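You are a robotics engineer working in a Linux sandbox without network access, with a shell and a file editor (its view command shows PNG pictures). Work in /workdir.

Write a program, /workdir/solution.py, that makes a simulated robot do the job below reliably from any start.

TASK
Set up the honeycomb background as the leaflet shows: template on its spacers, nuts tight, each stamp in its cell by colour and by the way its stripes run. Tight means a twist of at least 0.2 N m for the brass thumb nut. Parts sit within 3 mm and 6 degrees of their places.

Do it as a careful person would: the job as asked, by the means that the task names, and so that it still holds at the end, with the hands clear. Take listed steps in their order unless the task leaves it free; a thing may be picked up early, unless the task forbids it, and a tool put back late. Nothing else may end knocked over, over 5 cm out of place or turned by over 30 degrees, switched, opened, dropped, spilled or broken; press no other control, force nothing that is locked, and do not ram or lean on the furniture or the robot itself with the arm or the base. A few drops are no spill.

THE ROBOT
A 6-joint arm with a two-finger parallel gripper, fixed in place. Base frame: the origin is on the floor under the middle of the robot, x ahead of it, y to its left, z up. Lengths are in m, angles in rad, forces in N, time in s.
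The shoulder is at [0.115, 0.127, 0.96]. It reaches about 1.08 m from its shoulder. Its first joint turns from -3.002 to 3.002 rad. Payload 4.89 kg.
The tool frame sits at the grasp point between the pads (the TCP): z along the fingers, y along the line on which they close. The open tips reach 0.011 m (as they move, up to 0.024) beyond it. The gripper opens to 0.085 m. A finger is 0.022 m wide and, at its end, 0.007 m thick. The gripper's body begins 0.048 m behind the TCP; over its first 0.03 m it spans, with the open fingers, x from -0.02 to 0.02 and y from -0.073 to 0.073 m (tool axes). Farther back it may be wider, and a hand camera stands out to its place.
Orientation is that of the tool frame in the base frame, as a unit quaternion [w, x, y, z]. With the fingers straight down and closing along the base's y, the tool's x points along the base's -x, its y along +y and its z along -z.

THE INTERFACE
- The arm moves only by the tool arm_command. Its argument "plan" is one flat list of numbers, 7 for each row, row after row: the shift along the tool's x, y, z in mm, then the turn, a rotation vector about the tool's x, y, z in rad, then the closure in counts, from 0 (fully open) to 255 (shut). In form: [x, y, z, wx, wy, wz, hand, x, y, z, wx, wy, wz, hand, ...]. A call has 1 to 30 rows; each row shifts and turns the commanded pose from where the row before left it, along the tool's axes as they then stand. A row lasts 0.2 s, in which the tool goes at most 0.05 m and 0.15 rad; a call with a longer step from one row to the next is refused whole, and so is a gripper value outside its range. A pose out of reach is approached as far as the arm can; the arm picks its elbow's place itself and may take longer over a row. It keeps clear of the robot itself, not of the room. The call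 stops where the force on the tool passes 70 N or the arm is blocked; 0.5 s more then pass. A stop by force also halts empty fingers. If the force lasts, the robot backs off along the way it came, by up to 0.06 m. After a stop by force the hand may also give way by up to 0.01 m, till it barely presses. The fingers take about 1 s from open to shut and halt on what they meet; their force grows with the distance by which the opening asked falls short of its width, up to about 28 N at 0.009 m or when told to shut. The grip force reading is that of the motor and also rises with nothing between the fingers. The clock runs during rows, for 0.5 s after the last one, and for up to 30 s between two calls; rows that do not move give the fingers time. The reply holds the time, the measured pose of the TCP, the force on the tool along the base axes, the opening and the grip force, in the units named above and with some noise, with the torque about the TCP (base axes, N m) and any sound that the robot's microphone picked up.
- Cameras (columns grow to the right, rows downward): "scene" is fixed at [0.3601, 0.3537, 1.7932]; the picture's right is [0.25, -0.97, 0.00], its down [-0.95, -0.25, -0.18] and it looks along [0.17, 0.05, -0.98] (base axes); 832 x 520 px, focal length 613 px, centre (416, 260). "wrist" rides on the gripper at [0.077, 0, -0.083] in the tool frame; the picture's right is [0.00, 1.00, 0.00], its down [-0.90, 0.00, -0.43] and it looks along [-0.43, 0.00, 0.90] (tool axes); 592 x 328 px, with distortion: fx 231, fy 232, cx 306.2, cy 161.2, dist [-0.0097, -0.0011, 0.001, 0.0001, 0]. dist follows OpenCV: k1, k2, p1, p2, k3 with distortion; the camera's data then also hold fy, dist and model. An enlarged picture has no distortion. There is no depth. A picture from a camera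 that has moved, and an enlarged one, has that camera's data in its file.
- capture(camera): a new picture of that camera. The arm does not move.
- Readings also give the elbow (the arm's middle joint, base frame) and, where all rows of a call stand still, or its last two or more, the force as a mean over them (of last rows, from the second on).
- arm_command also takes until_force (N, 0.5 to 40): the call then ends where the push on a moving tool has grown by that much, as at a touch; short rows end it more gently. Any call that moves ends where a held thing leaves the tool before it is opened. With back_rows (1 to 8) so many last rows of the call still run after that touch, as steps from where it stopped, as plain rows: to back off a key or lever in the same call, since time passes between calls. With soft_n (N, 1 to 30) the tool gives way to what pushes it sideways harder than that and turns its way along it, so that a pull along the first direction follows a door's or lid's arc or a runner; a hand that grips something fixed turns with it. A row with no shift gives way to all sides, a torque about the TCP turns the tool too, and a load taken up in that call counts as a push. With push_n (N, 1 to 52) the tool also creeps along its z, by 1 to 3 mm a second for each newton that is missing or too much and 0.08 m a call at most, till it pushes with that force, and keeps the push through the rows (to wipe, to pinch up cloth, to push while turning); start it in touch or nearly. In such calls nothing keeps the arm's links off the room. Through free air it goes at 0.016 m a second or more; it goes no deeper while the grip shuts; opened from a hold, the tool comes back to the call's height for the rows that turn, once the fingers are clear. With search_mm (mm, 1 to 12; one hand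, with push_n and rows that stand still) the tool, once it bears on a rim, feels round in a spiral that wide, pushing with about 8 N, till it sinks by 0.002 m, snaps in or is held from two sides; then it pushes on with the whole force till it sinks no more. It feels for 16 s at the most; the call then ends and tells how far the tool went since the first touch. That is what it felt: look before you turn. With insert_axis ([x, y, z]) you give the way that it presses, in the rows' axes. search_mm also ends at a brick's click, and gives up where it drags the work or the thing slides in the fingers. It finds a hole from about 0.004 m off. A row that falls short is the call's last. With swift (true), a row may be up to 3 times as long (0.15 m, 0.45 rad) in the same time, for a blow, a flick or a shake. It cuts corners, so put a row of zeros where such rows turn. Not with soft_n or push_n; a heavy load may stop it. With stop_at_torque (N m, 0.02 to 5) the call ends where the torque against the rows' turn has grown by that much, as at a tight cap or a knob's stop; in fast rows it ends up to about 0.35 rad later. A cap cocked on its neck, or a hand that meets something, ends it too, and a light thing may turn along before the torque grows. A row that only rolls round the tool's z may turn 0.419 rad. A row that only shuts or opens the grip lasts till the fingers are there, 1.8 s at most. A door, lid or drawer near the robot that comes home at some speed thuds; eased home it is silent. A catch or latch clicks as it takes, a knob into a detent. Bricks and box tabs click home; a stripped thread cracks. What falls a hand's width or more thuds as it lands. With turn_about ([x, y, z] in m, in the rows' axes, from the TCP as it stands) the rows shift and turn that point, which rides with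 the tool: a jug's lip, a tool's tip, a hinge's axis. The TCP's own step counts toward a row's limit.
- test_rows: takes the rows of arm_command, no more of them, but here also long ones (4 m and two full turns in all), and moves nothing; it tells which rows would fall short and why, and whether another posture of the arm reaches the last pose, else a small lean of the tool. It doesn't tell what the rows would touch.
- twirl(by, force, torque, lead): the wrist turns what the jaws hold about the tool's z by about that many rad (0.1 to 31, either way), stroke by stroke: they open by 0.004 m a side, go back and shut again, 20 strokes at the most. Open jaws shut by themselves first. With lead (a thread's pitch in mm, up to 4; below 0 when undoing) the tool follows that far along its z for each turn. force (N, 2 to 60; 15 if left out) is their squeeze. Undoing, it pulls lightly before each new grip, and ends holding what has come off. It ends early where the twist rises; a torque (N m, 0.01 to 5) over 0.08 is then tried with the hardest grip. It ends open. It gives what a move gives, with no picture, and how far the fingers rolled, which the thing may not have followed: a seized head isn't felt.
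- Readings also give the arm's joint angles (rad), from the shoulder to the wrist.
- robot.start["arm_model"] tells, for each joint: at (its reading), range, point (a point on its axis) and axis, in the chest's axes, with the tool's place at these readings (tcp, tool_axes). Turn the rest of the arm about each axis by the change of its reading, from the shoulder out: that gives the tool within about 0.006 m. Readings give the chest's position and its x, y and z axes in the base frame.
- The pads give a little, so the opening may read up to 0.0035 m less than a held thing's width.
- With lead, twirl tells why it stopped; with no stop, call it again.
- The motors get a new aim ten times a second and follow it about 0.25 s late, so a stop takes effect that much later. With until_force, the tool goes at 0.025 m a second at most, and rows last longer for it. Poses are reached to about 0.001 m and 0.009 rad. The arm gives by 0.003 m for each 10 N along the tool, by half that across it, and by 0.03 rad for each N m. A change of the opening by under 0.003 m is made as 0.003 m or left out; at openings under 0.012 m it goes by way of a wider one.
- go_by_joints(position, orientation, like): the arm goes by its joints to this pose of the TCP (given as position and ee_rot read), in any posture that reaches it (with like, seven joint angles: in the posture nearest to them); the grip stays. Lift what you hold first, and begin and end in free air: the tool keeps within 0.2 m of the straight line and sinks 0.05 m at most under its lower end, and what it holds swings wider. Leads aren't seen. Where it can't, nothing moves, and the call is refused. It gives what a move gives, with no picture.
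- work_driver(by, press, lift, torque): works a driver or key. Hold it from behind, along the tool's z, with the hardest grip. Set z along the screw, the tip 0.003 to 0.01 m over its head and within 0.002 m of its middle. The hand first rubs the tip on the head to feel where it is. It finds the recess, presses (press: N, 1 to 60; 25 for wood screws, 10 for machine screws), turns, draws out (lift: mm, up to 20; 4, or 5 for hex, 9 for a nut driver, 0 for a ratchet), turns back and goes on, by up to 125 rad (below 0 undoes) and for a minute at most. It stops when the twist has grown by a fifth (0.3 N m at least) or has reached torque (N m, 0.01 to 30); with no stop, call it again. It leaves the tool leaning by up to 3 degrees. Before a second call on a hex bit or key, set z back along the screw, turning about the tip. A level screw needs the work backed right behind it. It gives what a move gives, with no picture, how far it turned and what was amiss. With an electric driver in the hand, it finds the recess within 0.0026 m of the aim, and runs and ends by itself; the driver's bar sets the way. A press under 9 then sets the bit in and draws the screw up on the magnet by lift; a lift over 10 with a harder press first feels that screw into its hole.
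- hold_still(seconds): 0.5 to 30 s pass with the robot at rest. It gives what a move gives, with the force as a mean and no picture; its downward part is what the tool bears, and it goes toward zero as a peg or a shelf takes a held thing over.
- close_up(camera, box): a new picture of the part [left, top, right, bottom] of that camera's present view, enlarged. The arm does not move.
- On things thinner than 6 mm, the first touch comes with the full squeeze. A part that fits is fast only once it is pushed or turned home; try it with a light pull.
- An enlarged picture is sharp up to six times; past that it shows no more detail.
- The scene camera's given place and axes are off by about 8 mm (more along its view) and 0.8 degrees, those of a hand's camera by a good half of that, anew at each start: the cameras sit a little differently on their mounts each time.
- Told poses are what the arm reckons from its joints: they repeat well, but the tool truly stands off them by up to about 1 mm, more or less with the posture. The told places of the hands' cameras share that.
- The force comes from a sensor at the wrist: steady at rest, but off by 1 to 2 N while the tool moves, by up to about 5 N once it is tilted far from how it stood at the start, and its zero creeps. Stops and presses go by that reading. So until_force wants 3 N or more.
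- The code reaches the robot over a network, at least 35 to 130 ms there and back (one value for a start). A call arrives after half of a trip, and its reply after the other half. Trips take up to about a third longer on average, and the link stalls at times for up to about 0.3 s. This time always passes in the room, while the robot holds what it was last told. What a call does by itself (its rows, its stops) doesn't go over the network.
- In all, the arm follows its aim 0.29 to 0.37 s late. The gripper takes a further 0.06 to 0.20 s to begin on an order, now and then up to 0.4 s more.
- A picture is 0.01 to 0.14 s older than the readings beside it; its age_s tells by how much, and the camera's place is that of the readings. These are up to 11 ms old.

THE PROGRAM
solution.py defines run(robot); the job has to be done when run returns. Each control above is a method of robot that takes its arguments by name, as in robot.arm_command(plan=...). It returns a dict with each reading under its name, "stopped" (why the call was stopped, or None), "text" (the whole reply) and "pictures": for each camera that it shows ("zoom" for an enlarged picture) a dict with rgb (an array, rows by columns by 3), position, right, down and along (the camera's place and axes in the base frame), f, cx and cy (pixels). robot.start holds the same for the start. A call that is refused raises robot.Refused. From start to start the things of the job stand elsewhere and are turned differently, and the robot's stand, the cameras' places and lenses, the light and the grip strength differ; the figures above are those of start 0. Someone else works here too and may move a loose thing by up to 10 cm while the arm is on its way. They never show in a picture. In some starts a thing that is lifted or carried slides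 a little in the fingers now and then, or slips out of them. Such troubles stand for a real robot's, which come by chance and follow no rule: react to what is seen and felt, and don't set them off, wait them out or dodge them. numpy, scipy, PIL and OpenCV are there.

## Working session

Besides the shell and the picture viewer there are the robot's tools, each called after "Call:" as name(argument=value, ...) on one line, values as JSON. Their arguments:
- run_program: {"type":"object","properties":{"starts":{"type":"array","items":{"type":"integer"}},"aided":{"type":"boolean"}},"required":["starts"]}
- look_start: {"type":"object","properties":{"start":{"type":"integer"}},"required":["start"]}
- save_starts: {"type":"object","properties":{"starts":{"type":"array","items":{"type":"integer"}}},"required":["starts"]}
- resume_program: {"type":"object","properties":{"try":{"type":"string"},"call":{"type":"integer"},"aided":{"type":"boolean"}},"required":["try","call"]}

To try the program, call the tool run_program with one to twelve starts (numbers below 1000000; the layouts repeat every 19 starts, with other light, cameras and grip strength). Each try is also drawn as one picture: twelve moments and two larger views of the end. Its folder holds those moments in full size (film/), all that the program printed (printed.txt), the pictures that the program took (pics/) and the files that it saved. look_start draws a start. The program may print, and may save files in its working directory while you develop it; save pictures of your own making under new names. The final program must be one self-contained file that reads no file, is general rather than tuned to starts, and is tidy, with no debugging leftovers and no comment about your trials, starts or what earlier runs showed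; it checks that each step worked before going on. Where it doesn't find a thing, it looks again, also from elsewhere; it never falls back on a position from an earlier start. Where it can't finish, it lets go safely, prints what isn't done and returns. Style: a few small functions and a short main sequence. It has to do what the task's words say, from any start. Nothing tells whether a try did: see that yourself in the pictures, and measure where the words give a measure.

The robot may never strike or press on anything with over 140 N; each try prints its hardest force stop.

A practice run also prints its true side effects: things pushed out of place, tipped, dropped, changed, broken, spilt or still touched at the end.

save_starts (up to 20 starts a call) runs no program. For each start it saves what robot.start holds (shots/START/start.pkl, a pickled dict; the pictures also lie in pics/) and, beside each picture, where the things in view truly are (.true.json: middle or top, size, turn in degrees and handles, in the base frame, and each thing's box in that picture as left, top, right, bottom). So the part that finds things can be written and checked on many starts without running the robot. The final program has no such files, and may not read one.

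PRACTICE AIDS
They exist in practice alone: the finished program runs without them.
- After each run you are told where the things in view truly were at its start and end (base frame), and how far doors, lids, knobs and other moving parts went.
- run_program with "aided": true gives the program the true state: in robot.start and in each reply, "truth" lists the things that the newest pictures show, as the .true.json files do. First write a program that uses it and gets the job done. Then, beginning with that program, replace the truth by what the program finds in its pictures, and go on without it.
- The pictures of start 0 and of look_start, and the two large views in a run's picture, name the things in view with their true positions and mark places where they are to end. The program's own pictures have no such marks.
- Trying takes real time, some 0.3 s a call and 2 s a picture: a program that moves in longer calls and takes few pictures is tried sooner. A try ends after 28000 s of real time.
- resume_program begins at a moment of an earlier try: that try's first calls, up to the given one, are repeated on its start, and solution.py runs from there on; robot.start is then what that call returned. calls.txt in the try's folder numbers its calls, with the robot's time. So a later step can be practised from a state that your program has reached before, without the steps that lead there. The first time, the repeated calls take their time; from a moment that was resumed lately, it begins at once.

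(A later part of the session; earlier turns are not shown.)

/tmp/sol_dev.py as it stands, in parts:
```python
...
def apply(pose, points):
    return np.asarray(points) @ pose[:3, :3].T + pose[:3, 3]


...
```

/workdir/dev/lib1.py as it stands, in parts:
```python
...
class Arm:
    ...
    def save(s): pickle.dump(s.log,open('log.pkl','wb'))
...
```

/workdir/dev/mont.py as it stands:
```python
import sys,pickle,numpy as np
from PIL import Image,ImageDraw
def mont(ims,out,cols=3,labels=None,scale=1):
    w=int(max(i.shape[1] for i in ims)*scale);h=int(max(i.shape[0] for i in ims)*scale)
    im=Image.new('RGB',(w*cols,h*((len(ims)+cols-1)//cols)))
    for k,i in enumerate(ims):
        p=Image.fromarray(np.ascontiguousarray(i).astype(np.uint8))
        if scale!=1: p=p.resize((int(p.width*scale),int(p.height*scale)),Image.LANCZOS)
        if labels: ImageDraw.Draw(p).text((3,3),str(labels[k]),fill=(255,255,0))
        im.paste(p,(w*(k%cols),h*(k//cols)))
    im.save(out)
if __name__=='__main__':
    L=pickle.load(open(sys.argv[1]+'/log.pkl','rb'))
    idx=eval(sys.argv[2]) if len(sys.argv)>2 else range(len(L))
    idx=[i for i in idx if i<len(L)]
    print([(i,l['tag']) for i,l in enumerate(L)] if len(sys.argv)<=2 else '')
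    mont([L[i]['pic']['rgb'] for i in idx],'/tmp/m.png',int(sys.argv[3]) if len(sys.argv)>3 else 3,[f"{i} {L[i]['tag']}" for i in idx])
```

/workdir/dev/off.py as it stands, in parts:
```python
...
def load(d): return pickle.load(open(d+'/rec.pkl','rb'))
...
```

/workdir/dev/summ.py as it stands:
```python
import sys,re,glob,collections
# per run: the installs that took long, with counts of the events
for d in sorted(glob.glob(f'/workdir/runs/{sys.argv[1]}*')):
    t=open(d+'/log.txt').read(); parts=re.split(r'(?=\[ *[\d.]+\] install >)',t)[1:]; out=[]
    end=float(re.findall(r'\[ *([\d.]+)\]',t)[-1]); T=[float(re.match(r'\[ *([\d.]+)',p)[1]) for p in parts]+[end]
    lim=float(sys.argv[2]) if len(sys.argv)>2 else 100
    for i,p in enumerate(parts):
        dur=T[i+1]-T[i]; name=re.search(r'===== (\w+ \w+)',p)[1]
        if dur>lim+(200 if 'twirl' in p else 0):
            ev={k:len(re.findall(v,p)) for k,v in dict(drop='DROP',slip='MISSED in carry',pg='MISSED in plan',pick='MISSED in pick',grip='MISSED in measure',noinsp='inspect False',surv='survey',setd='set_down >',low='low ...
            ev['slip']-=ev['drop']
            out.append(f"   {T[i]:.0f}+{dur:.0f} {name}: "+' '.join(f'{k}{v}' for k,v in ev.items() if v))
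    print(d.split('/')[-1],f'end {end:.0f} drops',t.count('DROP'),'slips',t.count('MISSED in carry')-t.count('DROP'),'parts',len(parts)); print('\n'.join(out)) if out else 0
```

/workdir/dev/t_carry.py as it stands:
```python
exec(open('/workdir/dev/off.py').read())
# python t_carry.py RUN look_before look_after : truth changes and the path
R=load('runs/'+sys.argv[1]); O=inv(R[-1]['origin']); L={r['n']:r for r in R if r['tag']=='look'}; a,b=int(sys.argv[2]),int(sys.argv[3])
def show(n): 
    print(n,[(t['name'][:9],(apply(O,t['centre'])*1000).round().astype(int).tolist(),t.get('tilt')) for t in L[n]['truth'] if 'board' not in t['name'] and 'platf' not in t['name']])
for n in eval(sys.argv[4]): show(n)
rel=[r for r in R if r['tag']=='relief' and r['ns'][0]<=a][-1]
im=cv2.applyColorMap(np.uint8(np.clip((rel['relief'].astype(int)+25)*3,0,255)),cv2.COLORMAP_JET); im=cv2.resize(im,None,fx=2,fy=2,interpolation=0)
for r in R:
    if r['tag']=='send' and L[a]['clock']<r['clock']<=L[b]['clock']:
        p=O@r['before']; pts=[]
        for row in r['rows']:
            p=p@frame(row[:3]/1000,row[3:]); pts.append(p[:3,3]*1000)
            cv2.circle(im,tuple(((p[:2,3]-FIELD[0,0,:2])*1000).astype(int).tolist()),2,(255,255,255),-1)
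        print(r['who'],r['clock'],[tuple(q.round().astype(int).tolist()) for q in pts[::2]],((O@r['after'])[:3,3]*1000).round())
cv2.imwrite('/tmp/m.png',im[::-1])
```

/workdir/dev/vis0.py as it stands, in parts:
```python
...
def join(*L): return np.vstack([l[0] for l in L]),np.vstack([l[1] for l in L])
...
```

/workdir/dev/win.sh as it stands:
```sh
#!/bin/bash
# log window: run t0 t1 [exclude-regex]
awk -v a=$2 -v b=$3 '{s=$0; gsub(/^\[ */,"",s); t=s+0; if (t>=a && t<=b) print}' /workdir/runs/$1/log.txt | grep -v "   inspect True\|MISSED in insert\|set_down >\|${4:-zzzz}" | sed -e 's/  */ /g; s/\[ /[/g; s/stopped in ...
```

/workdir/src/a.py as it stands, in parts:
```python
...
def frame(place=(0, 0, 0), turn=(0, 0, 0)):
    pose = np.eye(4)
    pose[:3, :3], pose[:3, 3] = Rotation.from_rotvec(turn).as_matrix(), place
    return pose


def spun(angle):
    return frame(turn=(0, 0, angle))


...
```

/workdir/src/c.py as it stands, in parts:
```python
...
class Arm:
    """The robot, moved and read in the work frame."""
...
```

```bash
cd /workdir; python dev/summ.py 024 130; t=$(grep "===== gold thumb" runs/024_start228/log.txt | head -1 | tr -d '[]' | awk '{print $1}'); dev/win.sh 024_start228 $t 560 "survey" 150 | head -60
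```

```text
024_start228 end 969 drops 1 slips 0 parts 5
   205+764 gold thumb: drop1 pg3 pick5 noinsp2 surv22 setd1 unseat24
024_start229 end 984 drops 6 slips 1 parts 15
024_start231 end 547 drops 1 slips 0 parts 4
   185+362 gold thumb: drop1 surv19 setd1 unseat28
024_start234 end 950 drops 7 slips 0 parts 15
024_start235 end 860 drops 3 slips 0 parts 5
   195+448 gold thumb: drop1 noinsp7 surv22 unseat19
   642+218 gold thumb: pg16 surv16
024_start236 end 1451 drops 8 slips 5 parts 15
   144+412 white spacer: noinsp18 surv25
024_start237 end 922 drops 6 slips 0 parts 15
024_start240 end 974 drops 6 slips 0 parts 15
024_start241 end 1191 drops 9 slips 0 parts 15
   1059+132 gold stamp: noinsp1 surv6 setd1
024_start242 end 1251 drops 8 slips 0 parts 15
   492+133 teal stamp: drop1 surv11 setd1
   625+282 copper stamp: drop1 pick4 surv10 setd2
024_start244 end 708 drops 1 slips 0 parts 15
024_start246 end 765 drops 2 slips 0 parts 15
[158.5] fit seated [42, 43] 0.8 off [0.5 -0.4 0.5 6.6 -1.7 1.1] at [0.5 -0.4 10.5]
[158.5] seated True
[158.5] install > ===== gold thumb nut [-100. 0. 26.]
[168.6] bp [45, 46] 0.76 at [-203.1 -99.8 -11.7] tilt 0.7
[168.6] pg tool [-203.2 -100.1 16.7] [3. -12. -55.] held [0. 0. 28.4] lean 0
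[173.2] fit pick [47] 0.74 off [0.3 0.7 1.6 3.9 -13.2 -10.8] at [-203.2 -100.5 -10.1]
[179.2] pick w 0.0273 err [0. -0. -0.4 -0.5 -3.8 -3.4]
[185.7] bp [48] 0.87 at [-99.8 -0.8 46.9] tilt 0.7 off [0.5 1. 1.3 11.7 1.6 -180.7]
[189.3] send 4 {'until_force': 5} at [-99.7 0.2 53.3] [-7. -5. -183.] F [-0.9, 0.2, 0.3] w 0.0273 row 4: 
[194.1] send 2 {'push_n': 6, 'search_mm': 3} at [-99.8 0.5 53.2] [-2. -1. -193.] F [0.6, -0.2, 0.7] w 0.0273 row 2: it sank and bears again, or is hel
[194.1] lower True foot [0. -0.7 0.1]
[200.9] fit seated [49, 50] 0.82 off [-0.1 -0.1 -8.1 9.2 -2.9 -4.4] at [-100.1 -0.1 25.9]
[200.9] seated False
[205.0] fit seated [51, 52] 0.82 off [0. 0.1 -0.8 13.2 -0.3 -5.5] at [-100. 0.1 25.2]
[205.0] seated True
[205.0] install > ===== gold thumb nut [100. 0. 26.]
[214.1] bp [54, 55] 0.71 at [-75.7 -217.9 -7. ] tilt 88.8
[214.1] pg tool [-78.3 -234.3 9.7] [26. -328. 155.] held [-10.3 -0. 21.2] lean 70
[224.9] fit pick [56] 0.89 off [-1.5 0.5 0.9 15.3 27.9 25.8] at [-75.7 -218.8 -5.5]
[231.1] pick w 0.0273 err [0.3 -0.2 0.3 -0.8 -0.8 -2.7]
[238.4] send 5 {'until_force': 4} at [-78.4 -145.3 16.6] [4. 1047. -5.] F [-1.2, -0.7, 0.4] w 0.0273 row 5: 
[242.1] set_down near [-78. -158. 0.]
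[251.0] bp [58, 59] 0.54 at [-105.5 20.8 28.7] tilt 42.9
[251.0] pg tool [-103.1 9.7 57.7] [-43. -399. -211.] held [0.8 0. 31.1] lean 20
[269.8] fit pick [60] 0.12 off [-3.5 -0.3 5.4 16.1 51.6 -0.8] at [-104.8 14.7 30.3]
[269.8] MISSED in pick line 782 w 0.0848
[278.5] bp [62, 63] 0.53 at [-106.6 19.7 27.9] tilt 37.2
[278.5] pg tool [-102.2 10.6 57.6] [-86. -382. -440.] held [1.9 -0. 31.3] lean 15
[297.2] fit pick [64] 0.18 off [5.3 0.4 2.9 36.4 -278.7 20.6] at [-103.9 14.3 27. ]
[297.2] MISSED in pick line 782 w 0.0848
[306.1] bp [66, 67] 0.54 at [-103.8 14.5 25.2] tilt 1.4
[306.1] pg tool [-104. 14.8 55.9] [-9. -199. -159.] held [6.3 0. 30.1] lean 10
[325.2] fit pick [68] 0.68 off [0.6 0.9 0.9 26.3 -29.5 -23.9] at [-103.8 13.4 26.1]
[331.4] pick w 0.0273 err [0.9 -0.2 0.7 -1.8 -4. 0.8]
[334.3] DROP at [-103.7 -25.3 85.1]
[337.0] MISSED in carry line 806 w 0.0
[357.6] bp [73, 74] 0.78 at [-174.7 -90. -11.1] tilt 0.7
[357.6] pg tool [-174.9 -90.3 17.3] [6. -10. -397.] held [0. 0. 28.4] lean 0
[362.0] fit pick [75] 0.75 off [0.1 0.4 0.7 2.1 -3.6 2.7] at [-174.5 -90.4 -10.4]
[368.2] pick w 0.0273 err [0.2 0.3 0.4 3.6 1.5 -0.6]
[376.9] bp [76] 0.86 at [100.3 -0.8 46.3] tilt 0.3 off [0.2 0.5 0.9 -1.5 -4.6 -74.6]
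[380.3] send 4 {'until_force': 5} at [100. 1. 58.6] [4. -5. 7.] F [0.3, 0.6, 0.2] w 0.0273 row 4: 
[389.2] send 2 {'push_n': 6, 'search_mm': 3} at [95.8 0.4 53.1] [1. -8. 7.] F [-0.4, 0.6, 0.7] w 0.0265 row 2: it sank and bears again, or is held fro
[389.2] lower True foot [-4.1 0. -0.4]
[396.0] fit seated [77, 78] 0.87 off [-4.5 0.5 -8.6 9.8 6.7 -89. ] at [95.5 0.5 25.4]
[396.0] seated False
[400.3] fit seated [79, 80] 0.86 off [-4.5 0.4 -0.7 13.2 5.9 -59.4] at [95.5 0.4 25.3]
[400.3] seated False
[407.9] bp [82, 83] 0.86 at [95.5 0.3 25.1] tilt 0.5
[407.9] pg tool [95.5 0.1 53.6] [1. -8. -333.] held [0. -0. 28.4] lean 0
[411.9] fit pick [84] 0.84 off [0.4 0.3 0.7 1.1 -27.8 21.8] at [95.3 -0.1 25.9]
[417.9] pick w 0.0273 err [0.1 -0.2 -0.5 -0.6 1.6 -4.8]
[424.6] bp [85] 0.88 at [100.4 -0.2 42.8] tilt 3.9 off [0. 0.9 -2.7 53.9 36.1 -48.7]
[436.2] send 2 {'push_n': 6, 'search_mm': 3} at [102.1 3.7 32.5] [-51. -49. -66.] F [0.8, 0.4, 0.4] w 0.0275 row 2: it sank and bears again, or is hel
[436.2] lower True foot [0.6 4.3 -24.6]
[443.5] fit seated [86, 87] 0.15 off [1.2 2.4 4. 116. -165. 85. ] at [101.2 2.4 38. ]
[443.5] seated False
[447.6] fit seated [88, 89] 0.14 off [0.7 5. -10.6 100.4 -90.2 118.9] at [100.7 5. 15.4]
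[447.6] seated False
[455.2] bp [91, 92] 0.47 at [99.5 3.4 20.6] tilt 169.5
```

```bash
cd /workdir; cat > dev/t_plat.py <<'E'
exec(open('/workdir/dev/off.py').read())
# where the platform was seen to move
for d in sorted(glob.glob(sys.argv[1])):
    R=load(d); O=inv(R[-1]['origin']); last=None; out=[]
    for r in R:
        if r['tag']=='look' and r['truth']:
            for t in r['truth']:
                if 'platform' in t['name']:
                    now=np.r_[apply(O,t['centre'])[:2]*1000,t['yaw']]
                    if last is not None and (abs(now-last)>(1.5,1.5,.7)).any(): out.append(f"{r['n']}@{r['clock']:.0f}:{(now-last).round(0)}"); last=now
                    if last is None: last=now
    print(d[5:],' '.join(out))
E
python dev/t_plat.py 'runs/02[024]*' | awk 'NF>1'; python dev/t_carry.py 024_start228 56 57 "[]"
```

```text
024_start228 57@247:[-4.  8. -4.] 85@425:[  7. -20.  -9.]
open_to 226.6 [(-81, -251, 57)] [ -81. -251.   57.]
<genexpr> 229.7 [(-80, -249, 53), (-80, -246, 44), (-80, -243, 36), (-79, -240, 27), (-79, -237, 18), (-78, -234, 10)] [ -78. -234.    9.]
open_to 231.1 [(-78, -234, 9)] [ -78. -235.    9.]
<genexpr> 232.4 [(-78, -235, 31)] [ -78. -235.   31.]
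<genexpr> 235.8 [(-78, -227, 31), (-78, -212, 31), (-78, -197, 31), (-78, -182, 30), (-78, -167, 28), (-78, -152, 26), (-78, -145, 24)] [ -79. -145.   25.]
<genexpr> 236.9 [(-78, -145, 25)] [ -77. -145.   25.]
<genexpr> 238.4 [(-77, -145, 21), (-78, -145, 13), (-78, -145, 9)] [ -78. -145.   17.]
open_to 240.4 [(-78, -145, 17)] [ -78. -145.   16.]
<genexpr> 242.1 [(-78, -138, 20), (-78, -125, 27), (-78, -119, 31)] [ -78. -119.   31.]
open_to 243.9 [(-78, -119, 31)] [ -78. -119.   32.]
<genexpr> 246.9 [(-78, -119, 71), (-78, -119, 110), (-96, -114, 144), (-114, -109, 178), (-131, -104, 212), (-140, -102, 229)] [-140. -102.  229.]
```

View /tmp/m.png

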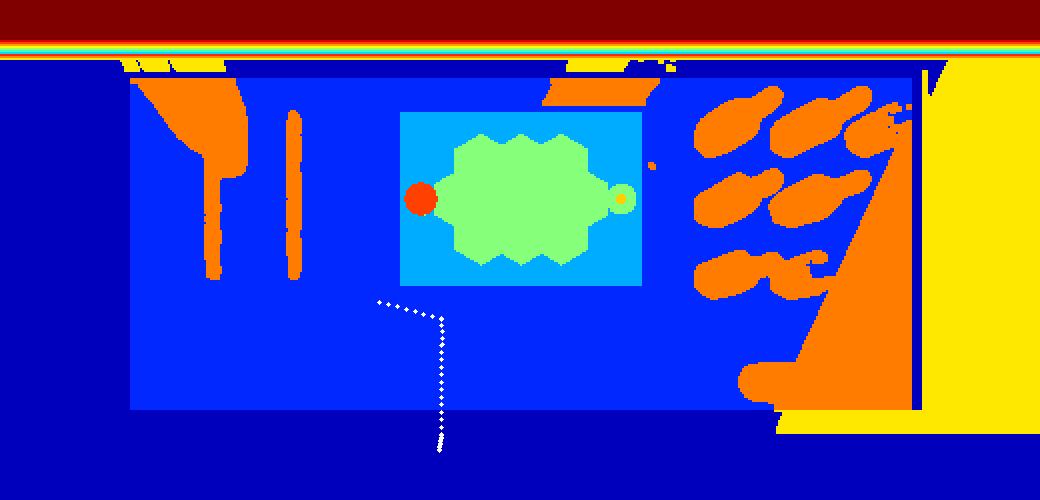

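```bash
cd /workdir; dev/win.sh 024_start231 185 330 "survey" 150 | cut -c1-130 | head -36; echo; dev/win.sh 024_start235 195 330 "survey" 130 | head -24; dev/win.sh 024_start235 600 670 "survey" 130
```

```text
[195.0] bp [39, 40] 0.79 at [-204.7 -216.9 -7.1] tilt 88.9
[195.0] pg tool [-203.1 -233.4 9.6] [-16. -329. -94.] held [-10.3 0. 21.2] lean 70
[201.1] fit pick [41] 0.8 off [0.1 -1.4 1. -23.5 0.9 -27.9] at [-204.4 -217.8 -5.7]
[207.2] pick w 0.0273 err [-0.1 -0.7 0.4 3.5 -1.8 -6.6]
[215.3] send 6 {'until_force': 4} at [-193. -148. 10.7] [-394. 993. 681.] F [-1.4, 1.8, -0.8] w 0.0273 row 6: 
[218.4] set_down near [-202. -158. 0.]
[228.7] bp [43, 44] 0.76 at [-201.2 -157.2 -10.8] tilt 0.3
[228.7] pg tool [-201.3 -157.2 17.6] [5. -1. -246.] held [0. 0. 28.4] lean 0
[232.9] fit pick [45] 0.83 off [0.2 0.4 0.8 0.5 -7.1 36.2] at [-201.2 -157.7 -10.1]
[238.8] pick w 0.0269 err [-0. -0.1 -0.3 -2.6 -3.5 -3. ]
[243.2] DROP at [-100. -80.4 61.9]
[245.8] MISSED in carry line 806 w 0.0
[267.3] bp [50, 51] 0.56 at [-85.7 -84.2 -5.4] tilt 45.7
[267.3] pg tool [-84.6 -99.7 21. ] [-16. -449. -68.] held [-2.4 0. 30.5] lean 20
[274.3] fit pick [52] 0.57 off [-1.9 1.1 -1.2 121.6 11. 20.8] at [-84.5 -82. -5. ]
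[280.4] pick w 0.0273 err [0.3 0.1 0.1 1.8 -0.8 5. ]
[287.4] bp [53] 0.72 at [-99.9 -1.1 44.9] tilt 7.5 off [0.9 0.6 0.6 38.2 -123.9 -10.7]
[309.9] send 2 {'push_n': 6, 'search_mm': 3} at [-94.2 3.9 43.7] [-122. 203. 999.] F [-0.9, 0.5, 0.2] w 0.0259 ['the tool went sin
[309.9] lower True foot [1.3 0.8 -12.1]
[317.7] fit seated [54, 55] 0.21 off [0.6 -1.5 -2.2 -43.5 2.1 -82.7] at [-99.4 -1.5 31.8]
[317.7] seated False
[321.9] fit seated [56, 57] 0.26 off [1.1 -1.5 -4.9 -219.9 -74.6 41.7] at [-98.9 -1.5 21.1]
[321.9] seated False
[329.4] bp [59, 60] 0.74 at [-99.6 0.3 12.5] tilt 0.5

[212.7] bp [47, 48] 0.82 at [-174.4 -176.1 -11. ] tilt 0.2
[212.7] pg tool [-174.3 -176.1 17.4] [-3. -1. -101.] held [0. 0. 28.4] lean 0
[216.9] fit pick [49] 0.85 off [0.2 0.3 0.3 0.2 -8.5 -2.7] at [-174.3 -176.4 -10.7]
[222.8] pick w 0.0272 err [0.8 -0.3 0.4 -6.1 0.9 -1.8]
[229.4] DROP at [-100. 0. 73.4]
[231.9] MISSED in carry line 806 w 0.0
[238.5] fit seated [50, 51] 0.88 off [-0.2 0.2 -7.6 -359.6 47.7 -69. ] at [-100.2 0.2 26.4]
[238.5] seated False
[242.4] fit seated [52, 53] 0.4 off [1. 7.8 0.4 383.5 -43.9 -28.3] at [-99. 7.8 26.4]
[242.4] seated False
[249.9] bp [55, 56] 0.87 at [-100.1 -0.2 26.7] tilt 20.9
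[268.0] fit seated [57, 58] 0.88 off [-0.1 -0.3 -7.4 -363.4 45.4 -74.9] at [-100.1 -0.3 26.6]
[268.0] seated False
[271.9] fit seated [59, 60] 0.41 off [0.8 7.6 0.2 375.1 -20.8 -76.6] at [-99.2 7.6 26.2]
[271.9] seated False
[278.4] bp [62, 63] 0.85 at [-100.1 -0.1 26.3] tilt 20.8
[288.0] fit seated [64, 65] 0.79 off [-0.2 -0.2 -7.3 -362.4 39.5 -87. ] at [-100.2 -0.2 26.7]
[288.0] seated False
[291.9] fit seated [66, 67] 0.36 off [2.4 8.3 0.4 427.7 -198.3 -48.9] at [-97.6 8.3 26.4]
[291.9] seated False
[298.5] bp [69, 70] 0.89 at [-100.2 -0.6 27. ] tilt 21.0
[313.9] fit seated [71, 72] 0.85 off [-0.2 -0.1 -7.6 -361.8 44.1 -103.5] at [-100.2 -0.1 26.4]
[313.9] seated False
[317.8] fit seated [73, 74] 0.43 off [0.5 7.8 0.4 381.9 -7.7 45.8] at [-99.5 7.8 26.4]
[605.5] bp [134, 135] 0.85 at [-104.3 -205.9 -11.4] tilt 0.4
[605.5] pg tool [-104.3 -205.7 17. ] [3. 5. 439.] held [0. 0. 28.4] lean 0
[609.8] fit pick [136] 0.79 off [-0.7 0.1 0.5 -2.9 6.9 -4.5] at [-104.3 -206.6 -10.9]
[615.5] pick w 0.0272 err [0.5 -0.6 0.1 0.9 0.6 1.2]
[621.3] bp [137] 0.90 at [-99.5 -3. 46.6] tilt 0.4 off [-2.7 1.4 1.5 2.8 4.4 71.2]
[624.5] send 4 {'until_force': 5} at [-100.1 2.8 52.9] [-3. -3. 30.] F [0.0, -0.9, -1.8] w 0.0258 row 4: 
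[630.0] send 2 {'push_n': 6, 'search_mm': 3} at [-100.1 2.6 52.8] [-4. -10. 19.] F [-1.1, 0.6, -0.3] w 0.0258 row 2: it sank and b
[630.0] lower True foot [-0.3 -0.1 -0.1]
[638.3] fit seated [138, 139] 0.45 off [1. 4.4 -8.3 254.5 -56.5 -76.1] at [-99. 4.4 25.7]
[638.3] seated False
[642.2] fit seated [140, 141] 0.85 off [-0.3 0. -0.5 3.2 2. 25.7] at [-100.3 0. 25.5]
[642.2] seated True
[642.2] install > ===== gold thumb nut [100. 0. 26.]
[649.5] bp [143, 144] 0.72 at [-89.6 35.6 15.5] tilt 179.1
[649.5] MISSED in pg line 767 w 0.0847
[661.4] bp [146, 147] 0.71 at [-89.8 35.4 16.2] tilt 179.1
[661.4] MISSED in pg line 767 w 0.0847
```

```bash
cd /workdir; ls runs/024_start228/film/ | head -20; grep -n " 23[5-9]\.[0-9] s\| 24[0-2]\.[0-9] s" runs/024_start228/calls.txt; cp solution.py /tmp/sol_dev.py; cat > solution.py <<'E'
def run(robot):
    print(robot.start['position'], robot.start['ee_rot'], robot.start['contact_force'])
    robot.capture(camera='scene')
E
```

```text
00_0s.png
01_35s.png
02_59s.png
03_94s.png
04_139s.png
05_195s.png
06_251s.png
07_389s.png
08_568s.png
09_763s.png
10_861s.png
11_969s.png
155:155 235.8 s arm_command
156:156 236.9 s arm_command
157:157 238.4 s arm_command
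158:158 240.4 s arm_command
159:159 242.1 s arm_command
```

Call:
resume_program(try="024_start228", call=156, aided=true)

```text
start 228: the program ran to its end; ended at 237 s after 1 calls; force stops 0; side effects: comb nut1 is still touched; picture: runs/025_start228/film.png
truly, at the start (base frame, m): honeycomb template middle [0.382, 0.686, 0.761], turned -45.0 degrees; white spacer middle [0.223, 0.612, 0.754], turned 73.0 degrees; gold hexagon stamp middle [0.697, 0.357, 0.774], turned -40.0 degrees; copper hexagon stamp middle [0.746, 0.407, 0.774], turned -54.0 degrees; striped hexagon stamp middle [0.7, 0.255, 0.774], turned -45.0 degrees; copper hexagon stamp middle [0.75, 0.304, 0.774], turned -33.0 degrees; gold hexagon stamp middle [0.799, 0.354, 0.774], turned -49.0 degrees; gold hexagon stamp middle [0.753, 0.202, 0.774], turned -40.0 degrees; copper hexagon stamp middle [0.814, 0.233, 0.774], turned -39.0 degrees; striped hexagon stamp middle [0.852, 0.301, 0.774], turned -45.0 degrees; copper hexagon stamp middle [0.606, 0.204, 0.774], turned 53.0 degrees; gold hexagon stamp middle [0.647, 0.308, 0.774], turned -49.0 degrees; brass thumb nut middle [0.355, 0.571, 0.757], turned 96.0 degrees; brass thumb nut middle [0.355, 0.393, 0.753], turned 126.0 degrees; green project board middle [0.537, 0.467, 0.748], turned -45.0 degrees; stamp platform middle [0.569, 0.499, 0.77], turned -45.0 degrees
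truly, at the end (base frame, m): honeycomb template middle [0.57, 0.498, 0.774], turned -45.0 degrees; gold hexagon stamp middle [0.697, 0.357, 0.774], turned -40.0 degrees; copper hexagon stamp middle [0.746, 0.407, 0.774], turned -54.0 degrees; striped hexagon stamp middle [0.7, 0.255, 0.774], turned -45.0 degrees; copper hexagon stamp middle [0.75, 0.304, 0.774], turned -33.0 degrees; gold hexagon stamp middle [0.799, 0.354, 0.774], turned -49.0 degrees; gold hexagon stamp middle [0.753, 0.202, 0.774], turned -40.0 degrees; copper hexagon stamp middle [0.814, 0.233, 0.774], turned -39.0 degrees; striped hexagon stamp middle [0.852, 0.301, 0.774], turned -45.0 degrees; copper hexagon stamp middle [0.606, 0.204, 0.774], turned 53.0 degrees; gold hexagon stamp middle [0.647, 0.308, 0.774], turned -49.0 degrees; brass thumb nut middle [0.403, 0.441, 0.773], turned 99.0 degrees; green project board middle [0.537, 0.467, 0.748], turned -45.0 degrees; stamp platform middle [0.569, 0.499, 0.77], turned -45.0 degrees; honeycomb leaflet middle [0.775, 0.709, 0.873], turned -50.0 degrees
[0.4125, 0.4514, 0.7845] [-0.464, -0.331, 0.8, -0.189] [-1.0, -0.2, -0.8]
```

```bash
cd /workdir; ls runs/025_start228/pics; python -c "
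from PIL import Image; import glob
a=Image.open(sorted(glob.glob('runs/025_start228/pics/*scene.png'))[-1]); b=Image.open('runs/025_start228/film.png'); print(a.size,b.size)
w,h=b.size; c=b.crop((0,int(h*.55),w,h)); c=c.resize((1100,int(c.height*1100/w)))
o=Image.new('RGB',(1100,520+c.height)); o.paste(a,(0,0)); o.paste(c,(0,520)); o.save('/tmp/m.png')"
```

```text
189_scene.json
189_scene.png
(832, 520) (1280, 1000)
```

View /tmp/m.png

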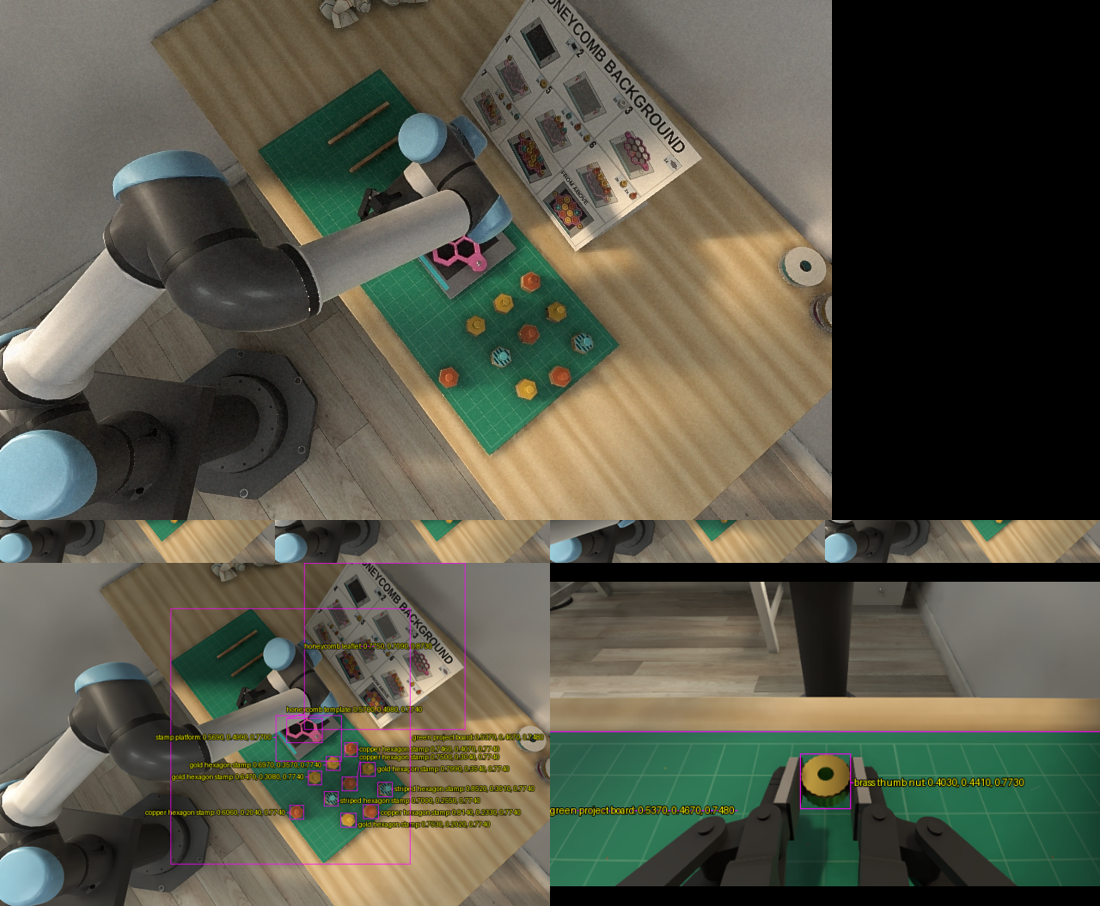

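```bash
cd /workdir; cat src/a.py src/b.py src/c.py > solution.py; cat >> solution.py <<'E'
def run(robot):
    import pickle
    arm=Arm(robot); out=[]
    P=frame((.62,.40,1.22))@spun(np.radians(-100))@frame(turn=(0,np.pi/2,0))
    for spin in (np.pi/2,0):
        for s in (spin,spin+np.pi):
            goal=P@spun(s); q=np.roll(Rotation.from_matrix(goal[:3,:3]).as_quat(),1)
            try: arm.reply=robot.go_by_joints(position=goal[:3,3].tolist(),orientation=q.tolist()); break
            except robot.Refused as e: print(e)
        out.append((arm.pose,robot.capture(camera='scene')['pictures']['scene']))
    pickle.dump(out,open('prof.pkl','wb'))
E
```

```text
(no output)
```

Call:
resume_program(try="024_start228", call=1, aided=true)

```text
start 228: the program crashed; ended at 2 s after 0 calls; force stops 0; side effects: none; picture: runs/026_start228/film.png
truly, at the start (base frame, m): honeycomb template middle [0.382, 0.686, 0.761], turned -45.0 degrees; white spacer middle [0.223, 0.612, 0.754], turned 73.0 degrees; gold hexagon stamp middle [0.697, 0.357, 0.774], turned -40.0 degrees; copper hexagon stamp middle [0.746, 0.407, 0.774], turned -54.0 degrees; striped hexagon stamp middle [0.7, 0.255, 0.774], turned -45.0 degrees; copper hexagon stamp middle [0.75, 0.304, 0.774], turned -33.0 degrees; gold hexagon stamp middle [0.799, 0.354, 0.774], turned -49.0 degrees; gold hexagon stamp middle [0.753, 0.202, 0.774], turned -40.0 degrees; copper hexagon stamp middle [0.814, 0.233, 0.774], turned -39.0 degrees; striped hexagon stamp middle [0.852, 0.301, 0.774], turned -45.0 degrees; copper hexagon stamp middle [0.606, 0.204, 0.774], turned 53.0 degrees; gold hexagon stamp middle [0.647, 0.308, 0.774], turned -49.0 degrees; brass thumb nut middle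 [0.355, 0.571, 0.757], turned 96.0 degrees; brass thumb nut middle [0.355, 0.393, 0.753], turned 126.0 degrees; green project board middle [0.537, 0.467, 0.748], turned -45.0 degrees; stamp platform middle [0.569, 0.499, 0.77], turned -45.0 degrees
truly, at the end (base frame, m): honeycomb template middle [0.382, 0.686, 0.761], turned -45.0 degrees; white spacer middle [0.223, 0.612, 0.754], turned 73.0 degrees; white spacer middle [0.233, 0.545, 0.754], turned 137.0 degrees; gold hexagon stamp middle [0.697, 0.357, 0.774], turned -40.0 degrees; copper hexagon stamp middle [0.746, 0.407, 0.774], turned -54.0 degrees; striped hexagon stamp middle [0.7, 0.255, 0.774], turned -45.0 degrees; copper hexagon stamp middle [0.75, 0.304, 0.774], turned -33.0 degrees; gold hexagon stamp middle [0.799, 0.354, 0.774], turned -49.0 degrees; gold hexagon stamp middle [0.753, 0.202, 0.774], turned -40.0 degrees; copper hexagon stamp middle [0.814, 0.233, 0.774], turned -39.0 degrees; striped hexagon stamp middle [0.852, 0.301, 0.774], turned -45.0 degrees; copper hexagon stamp middle [0.606, 0.204, 0.774], turned 53.0 degrees; gold hexagon stamp middle [0.647, 0.308, 0.774], turned -49.0 degrees; brass thumb nut middle [0.355, 0.571, 0.757], turned 96.0 degrees; brass thumb nut middle [0.355, 0.393, 0.753], turned 126.0 degrees; stamp platform middle [0.569, 0.499, 0.77], turned -45.0 degrees
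Traceback (most recent call last):
  File "solution.py", line 461, in run
    arm=Arm(robot); out=[]
  File "solution.py", line 382, in __init__
    self.mount = inv(self.pose) @ camera_pose(robot.start['pictures']['wrist'])
                                              ~~~~~~~~~~~~~~~~~~~~~~~^^^^^^^^^
KeyError: 'wrist'
```

```bash
cd /workdir; sed -i "s/    arm=Arm(robot); out=\[\]/    robot.start['pictures']=robot.capture(camera='wrist')['pictures']; arm=Arm(robot); out=[]/" solution.py
```

```text
(no output)
```

Call:
resume_program(try="024_start228", call=1, aided=true)

```text
start 228: the program ran to its end; ended at 3 s after 7 calls; force stops 0; side effects: none; picture: runs/027_start228/film.png
truly, at the start (base frame, m): honeycomb template middle [0.382, 0.686, 0.761], turned -45.0 degrees; white spacer middle [0.223, 0.612, 0.754], turned 73.0 degrees; gold hexagon stamp middle [0.697, 0.357, 0.774], turned -40.0 degrees; copper hexagon stamp middle [0.746, 0.407, 0.774], turned -54.0 degrees; striped hexagon stamp middle [0.7, 0.255, 0.774], turned -45.0 degrees; copper hexagon stamp middle [0.75, 0.304, 0.774], turned -33.0 degrees; gold hexagon stamp middle [0.799, 0.354, 0.774], turned -49.0 degrees; gold hexagon stamp middle [0.753, 0.202, 0.774], turned -40.0 degrees; copper hexagon stamp middle [0.814, 0.233, 0.774], turned -39.0 degrees; striped hexagon stamp middle [0.852, 0.301, 0.774], turned -45.0 degrees; copper hexagon stamp middle [0.606, 0.204, 0.774], turned 53.0 degrees; gold hexagon stamp middle [0.647, 0.308, 0.774], turned -49.0 degrees; brass thumb nut middle [0.355, 0.571, 0.757], turned 96.0 degrees; brass thumb nut middle [0.355, 0.393, 0.753], turned 126.0 degrees; green project board middle [0.537, 0.467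, 0.748], turned -45.0 degrees; stamp platform middle [0.569, 0.499, 0.77], turned -45.0 degrees
truly, at the end (base frame, m): honeycomb template middle [0.382, 0.686, 0.761], turned -45.0 degrees; white spacer middle [0.223, 0.612, 0.754], turned 73.0 degrees; white spacer middle [0.233, 0.545, 0.754], turned 137.0 degrees; gold hexagon stamp middle [0.697, 0.357, 0.774], turned -40.0 degrees; copper hexagon stamp middle [0.746, 0.407, 0.774], turned -54.0 degrees; striped hexagon stamp middle [0.7, 0.255, 0.774], turned -45.0 degrees; copper hexagon stamp middle [0.75, 0.304, 0.774], turned -33.0 degrees; gold hexagon stamp middle [0.799, 0.354, 0.774], turned -49.0 degrees; gold hexagon stamp middle [0.753, 0.202, 0.774], turned -40.0 degrees; copper hexagon stamp middle [0.814, 0.233, 0.774], turned -39.0 degrees; striped hexagon stamp middle [0.852, 0.301, 0.774], turned -45.0 degrees; copper hexagon stamp middle [0.606, 0.204, 0.774], turned 53.0 degrees; gold hexagon stamp middle [0.647, 0.308, 0.774], turned -49.0 degrees; brass thumb nut middle [0.355, 0.571, 0.757], turned 96.0 degrees; brass thumb nut middle [0.355, 0.393, 0.753], turned 126.0 degrees; stamp platform middle [0.569, 0.499, 0.77], turned -45.0 degrees
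it found no way there; nothing moved
it found no way there; nothing moved
it found no way there; nothing moved
it found no way there; nothing moved
```

```bash
cd /workdir; ls; ls src dev runs | head -150; wc -l src/*.py
```

```text
dev
pics
runs
shots
solution.py
src
start0
dev:
bench.py
cal1.py
cal2.py
cal3.py
col.py
dims.py
drops.py
ed.py
last_dev.py
lg.sh
lib0.py
lib1.py
mont.py
mv.py
mv2.py
nonuts.py
notwirl.py
off.py
p1.py
p2.py
p3.py
p4.py
rec1.py
shim.py
show.py
summ.py
t_board.py
t_carry.py
t_dims.py
t_fit.py
t_floor.py
t_grips.py
t_insp.py
t_insp2.py
t_last.py
t_marg.py
t_nut.py
t_nut2.py
t_nut3.py
t_nut4.py
t_plan.py
t_plat.py
t_refit.py
t_search.py
t_spots.py
t_teal.py
t_teal2.py
t_tpl.py
vis0.py
win.sh

runs:
002_start1
003_start0
005_start0
006_start19
006_start2
007_start2
008_start2
008_start21
009_start2
011_start107
011_start98
012_start114
012_start117
012_start118
012_start120
012_start122
012_start123
012_start124
012_start125
012_start126
012_start127
012_start128
012_start131
013_start117
014_start114
014_start118
014_start124
014_start125
014_start126
014_start127
014_start131
015_start2
016_start3
016_start7
017_start3
017_start7
018_start3
019_start10
019_start17
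019_start4
020_start190
020_start191
020_start194
020_start196
020_start198
020_start199
020_start201
020_start202
020_start203
020_start204
020_start206
020_start208
021_start191
022_start209
022_start210
022_start211
022_start212
022_start213
022_start214
022_start216
022_start219
022_start220
022_start222
022_start224
022_start226
023_start216
024_start228
024_start229
024_start231
024_start234
024_start235
024_start236
024_start237
024_start240
024_start241
024_start242
024_start244
024_start246
025_start228
026_start228
027_start228

src:
a.py
b.py
c.py
d.py
e.py
f.py
g.py
  208 src/a.py
  149 src/b.py
  101 src/c.py
   91 src/d.py
  163 src/e.py
  244 src/f.py
   38 src/g.py
  994 total
```

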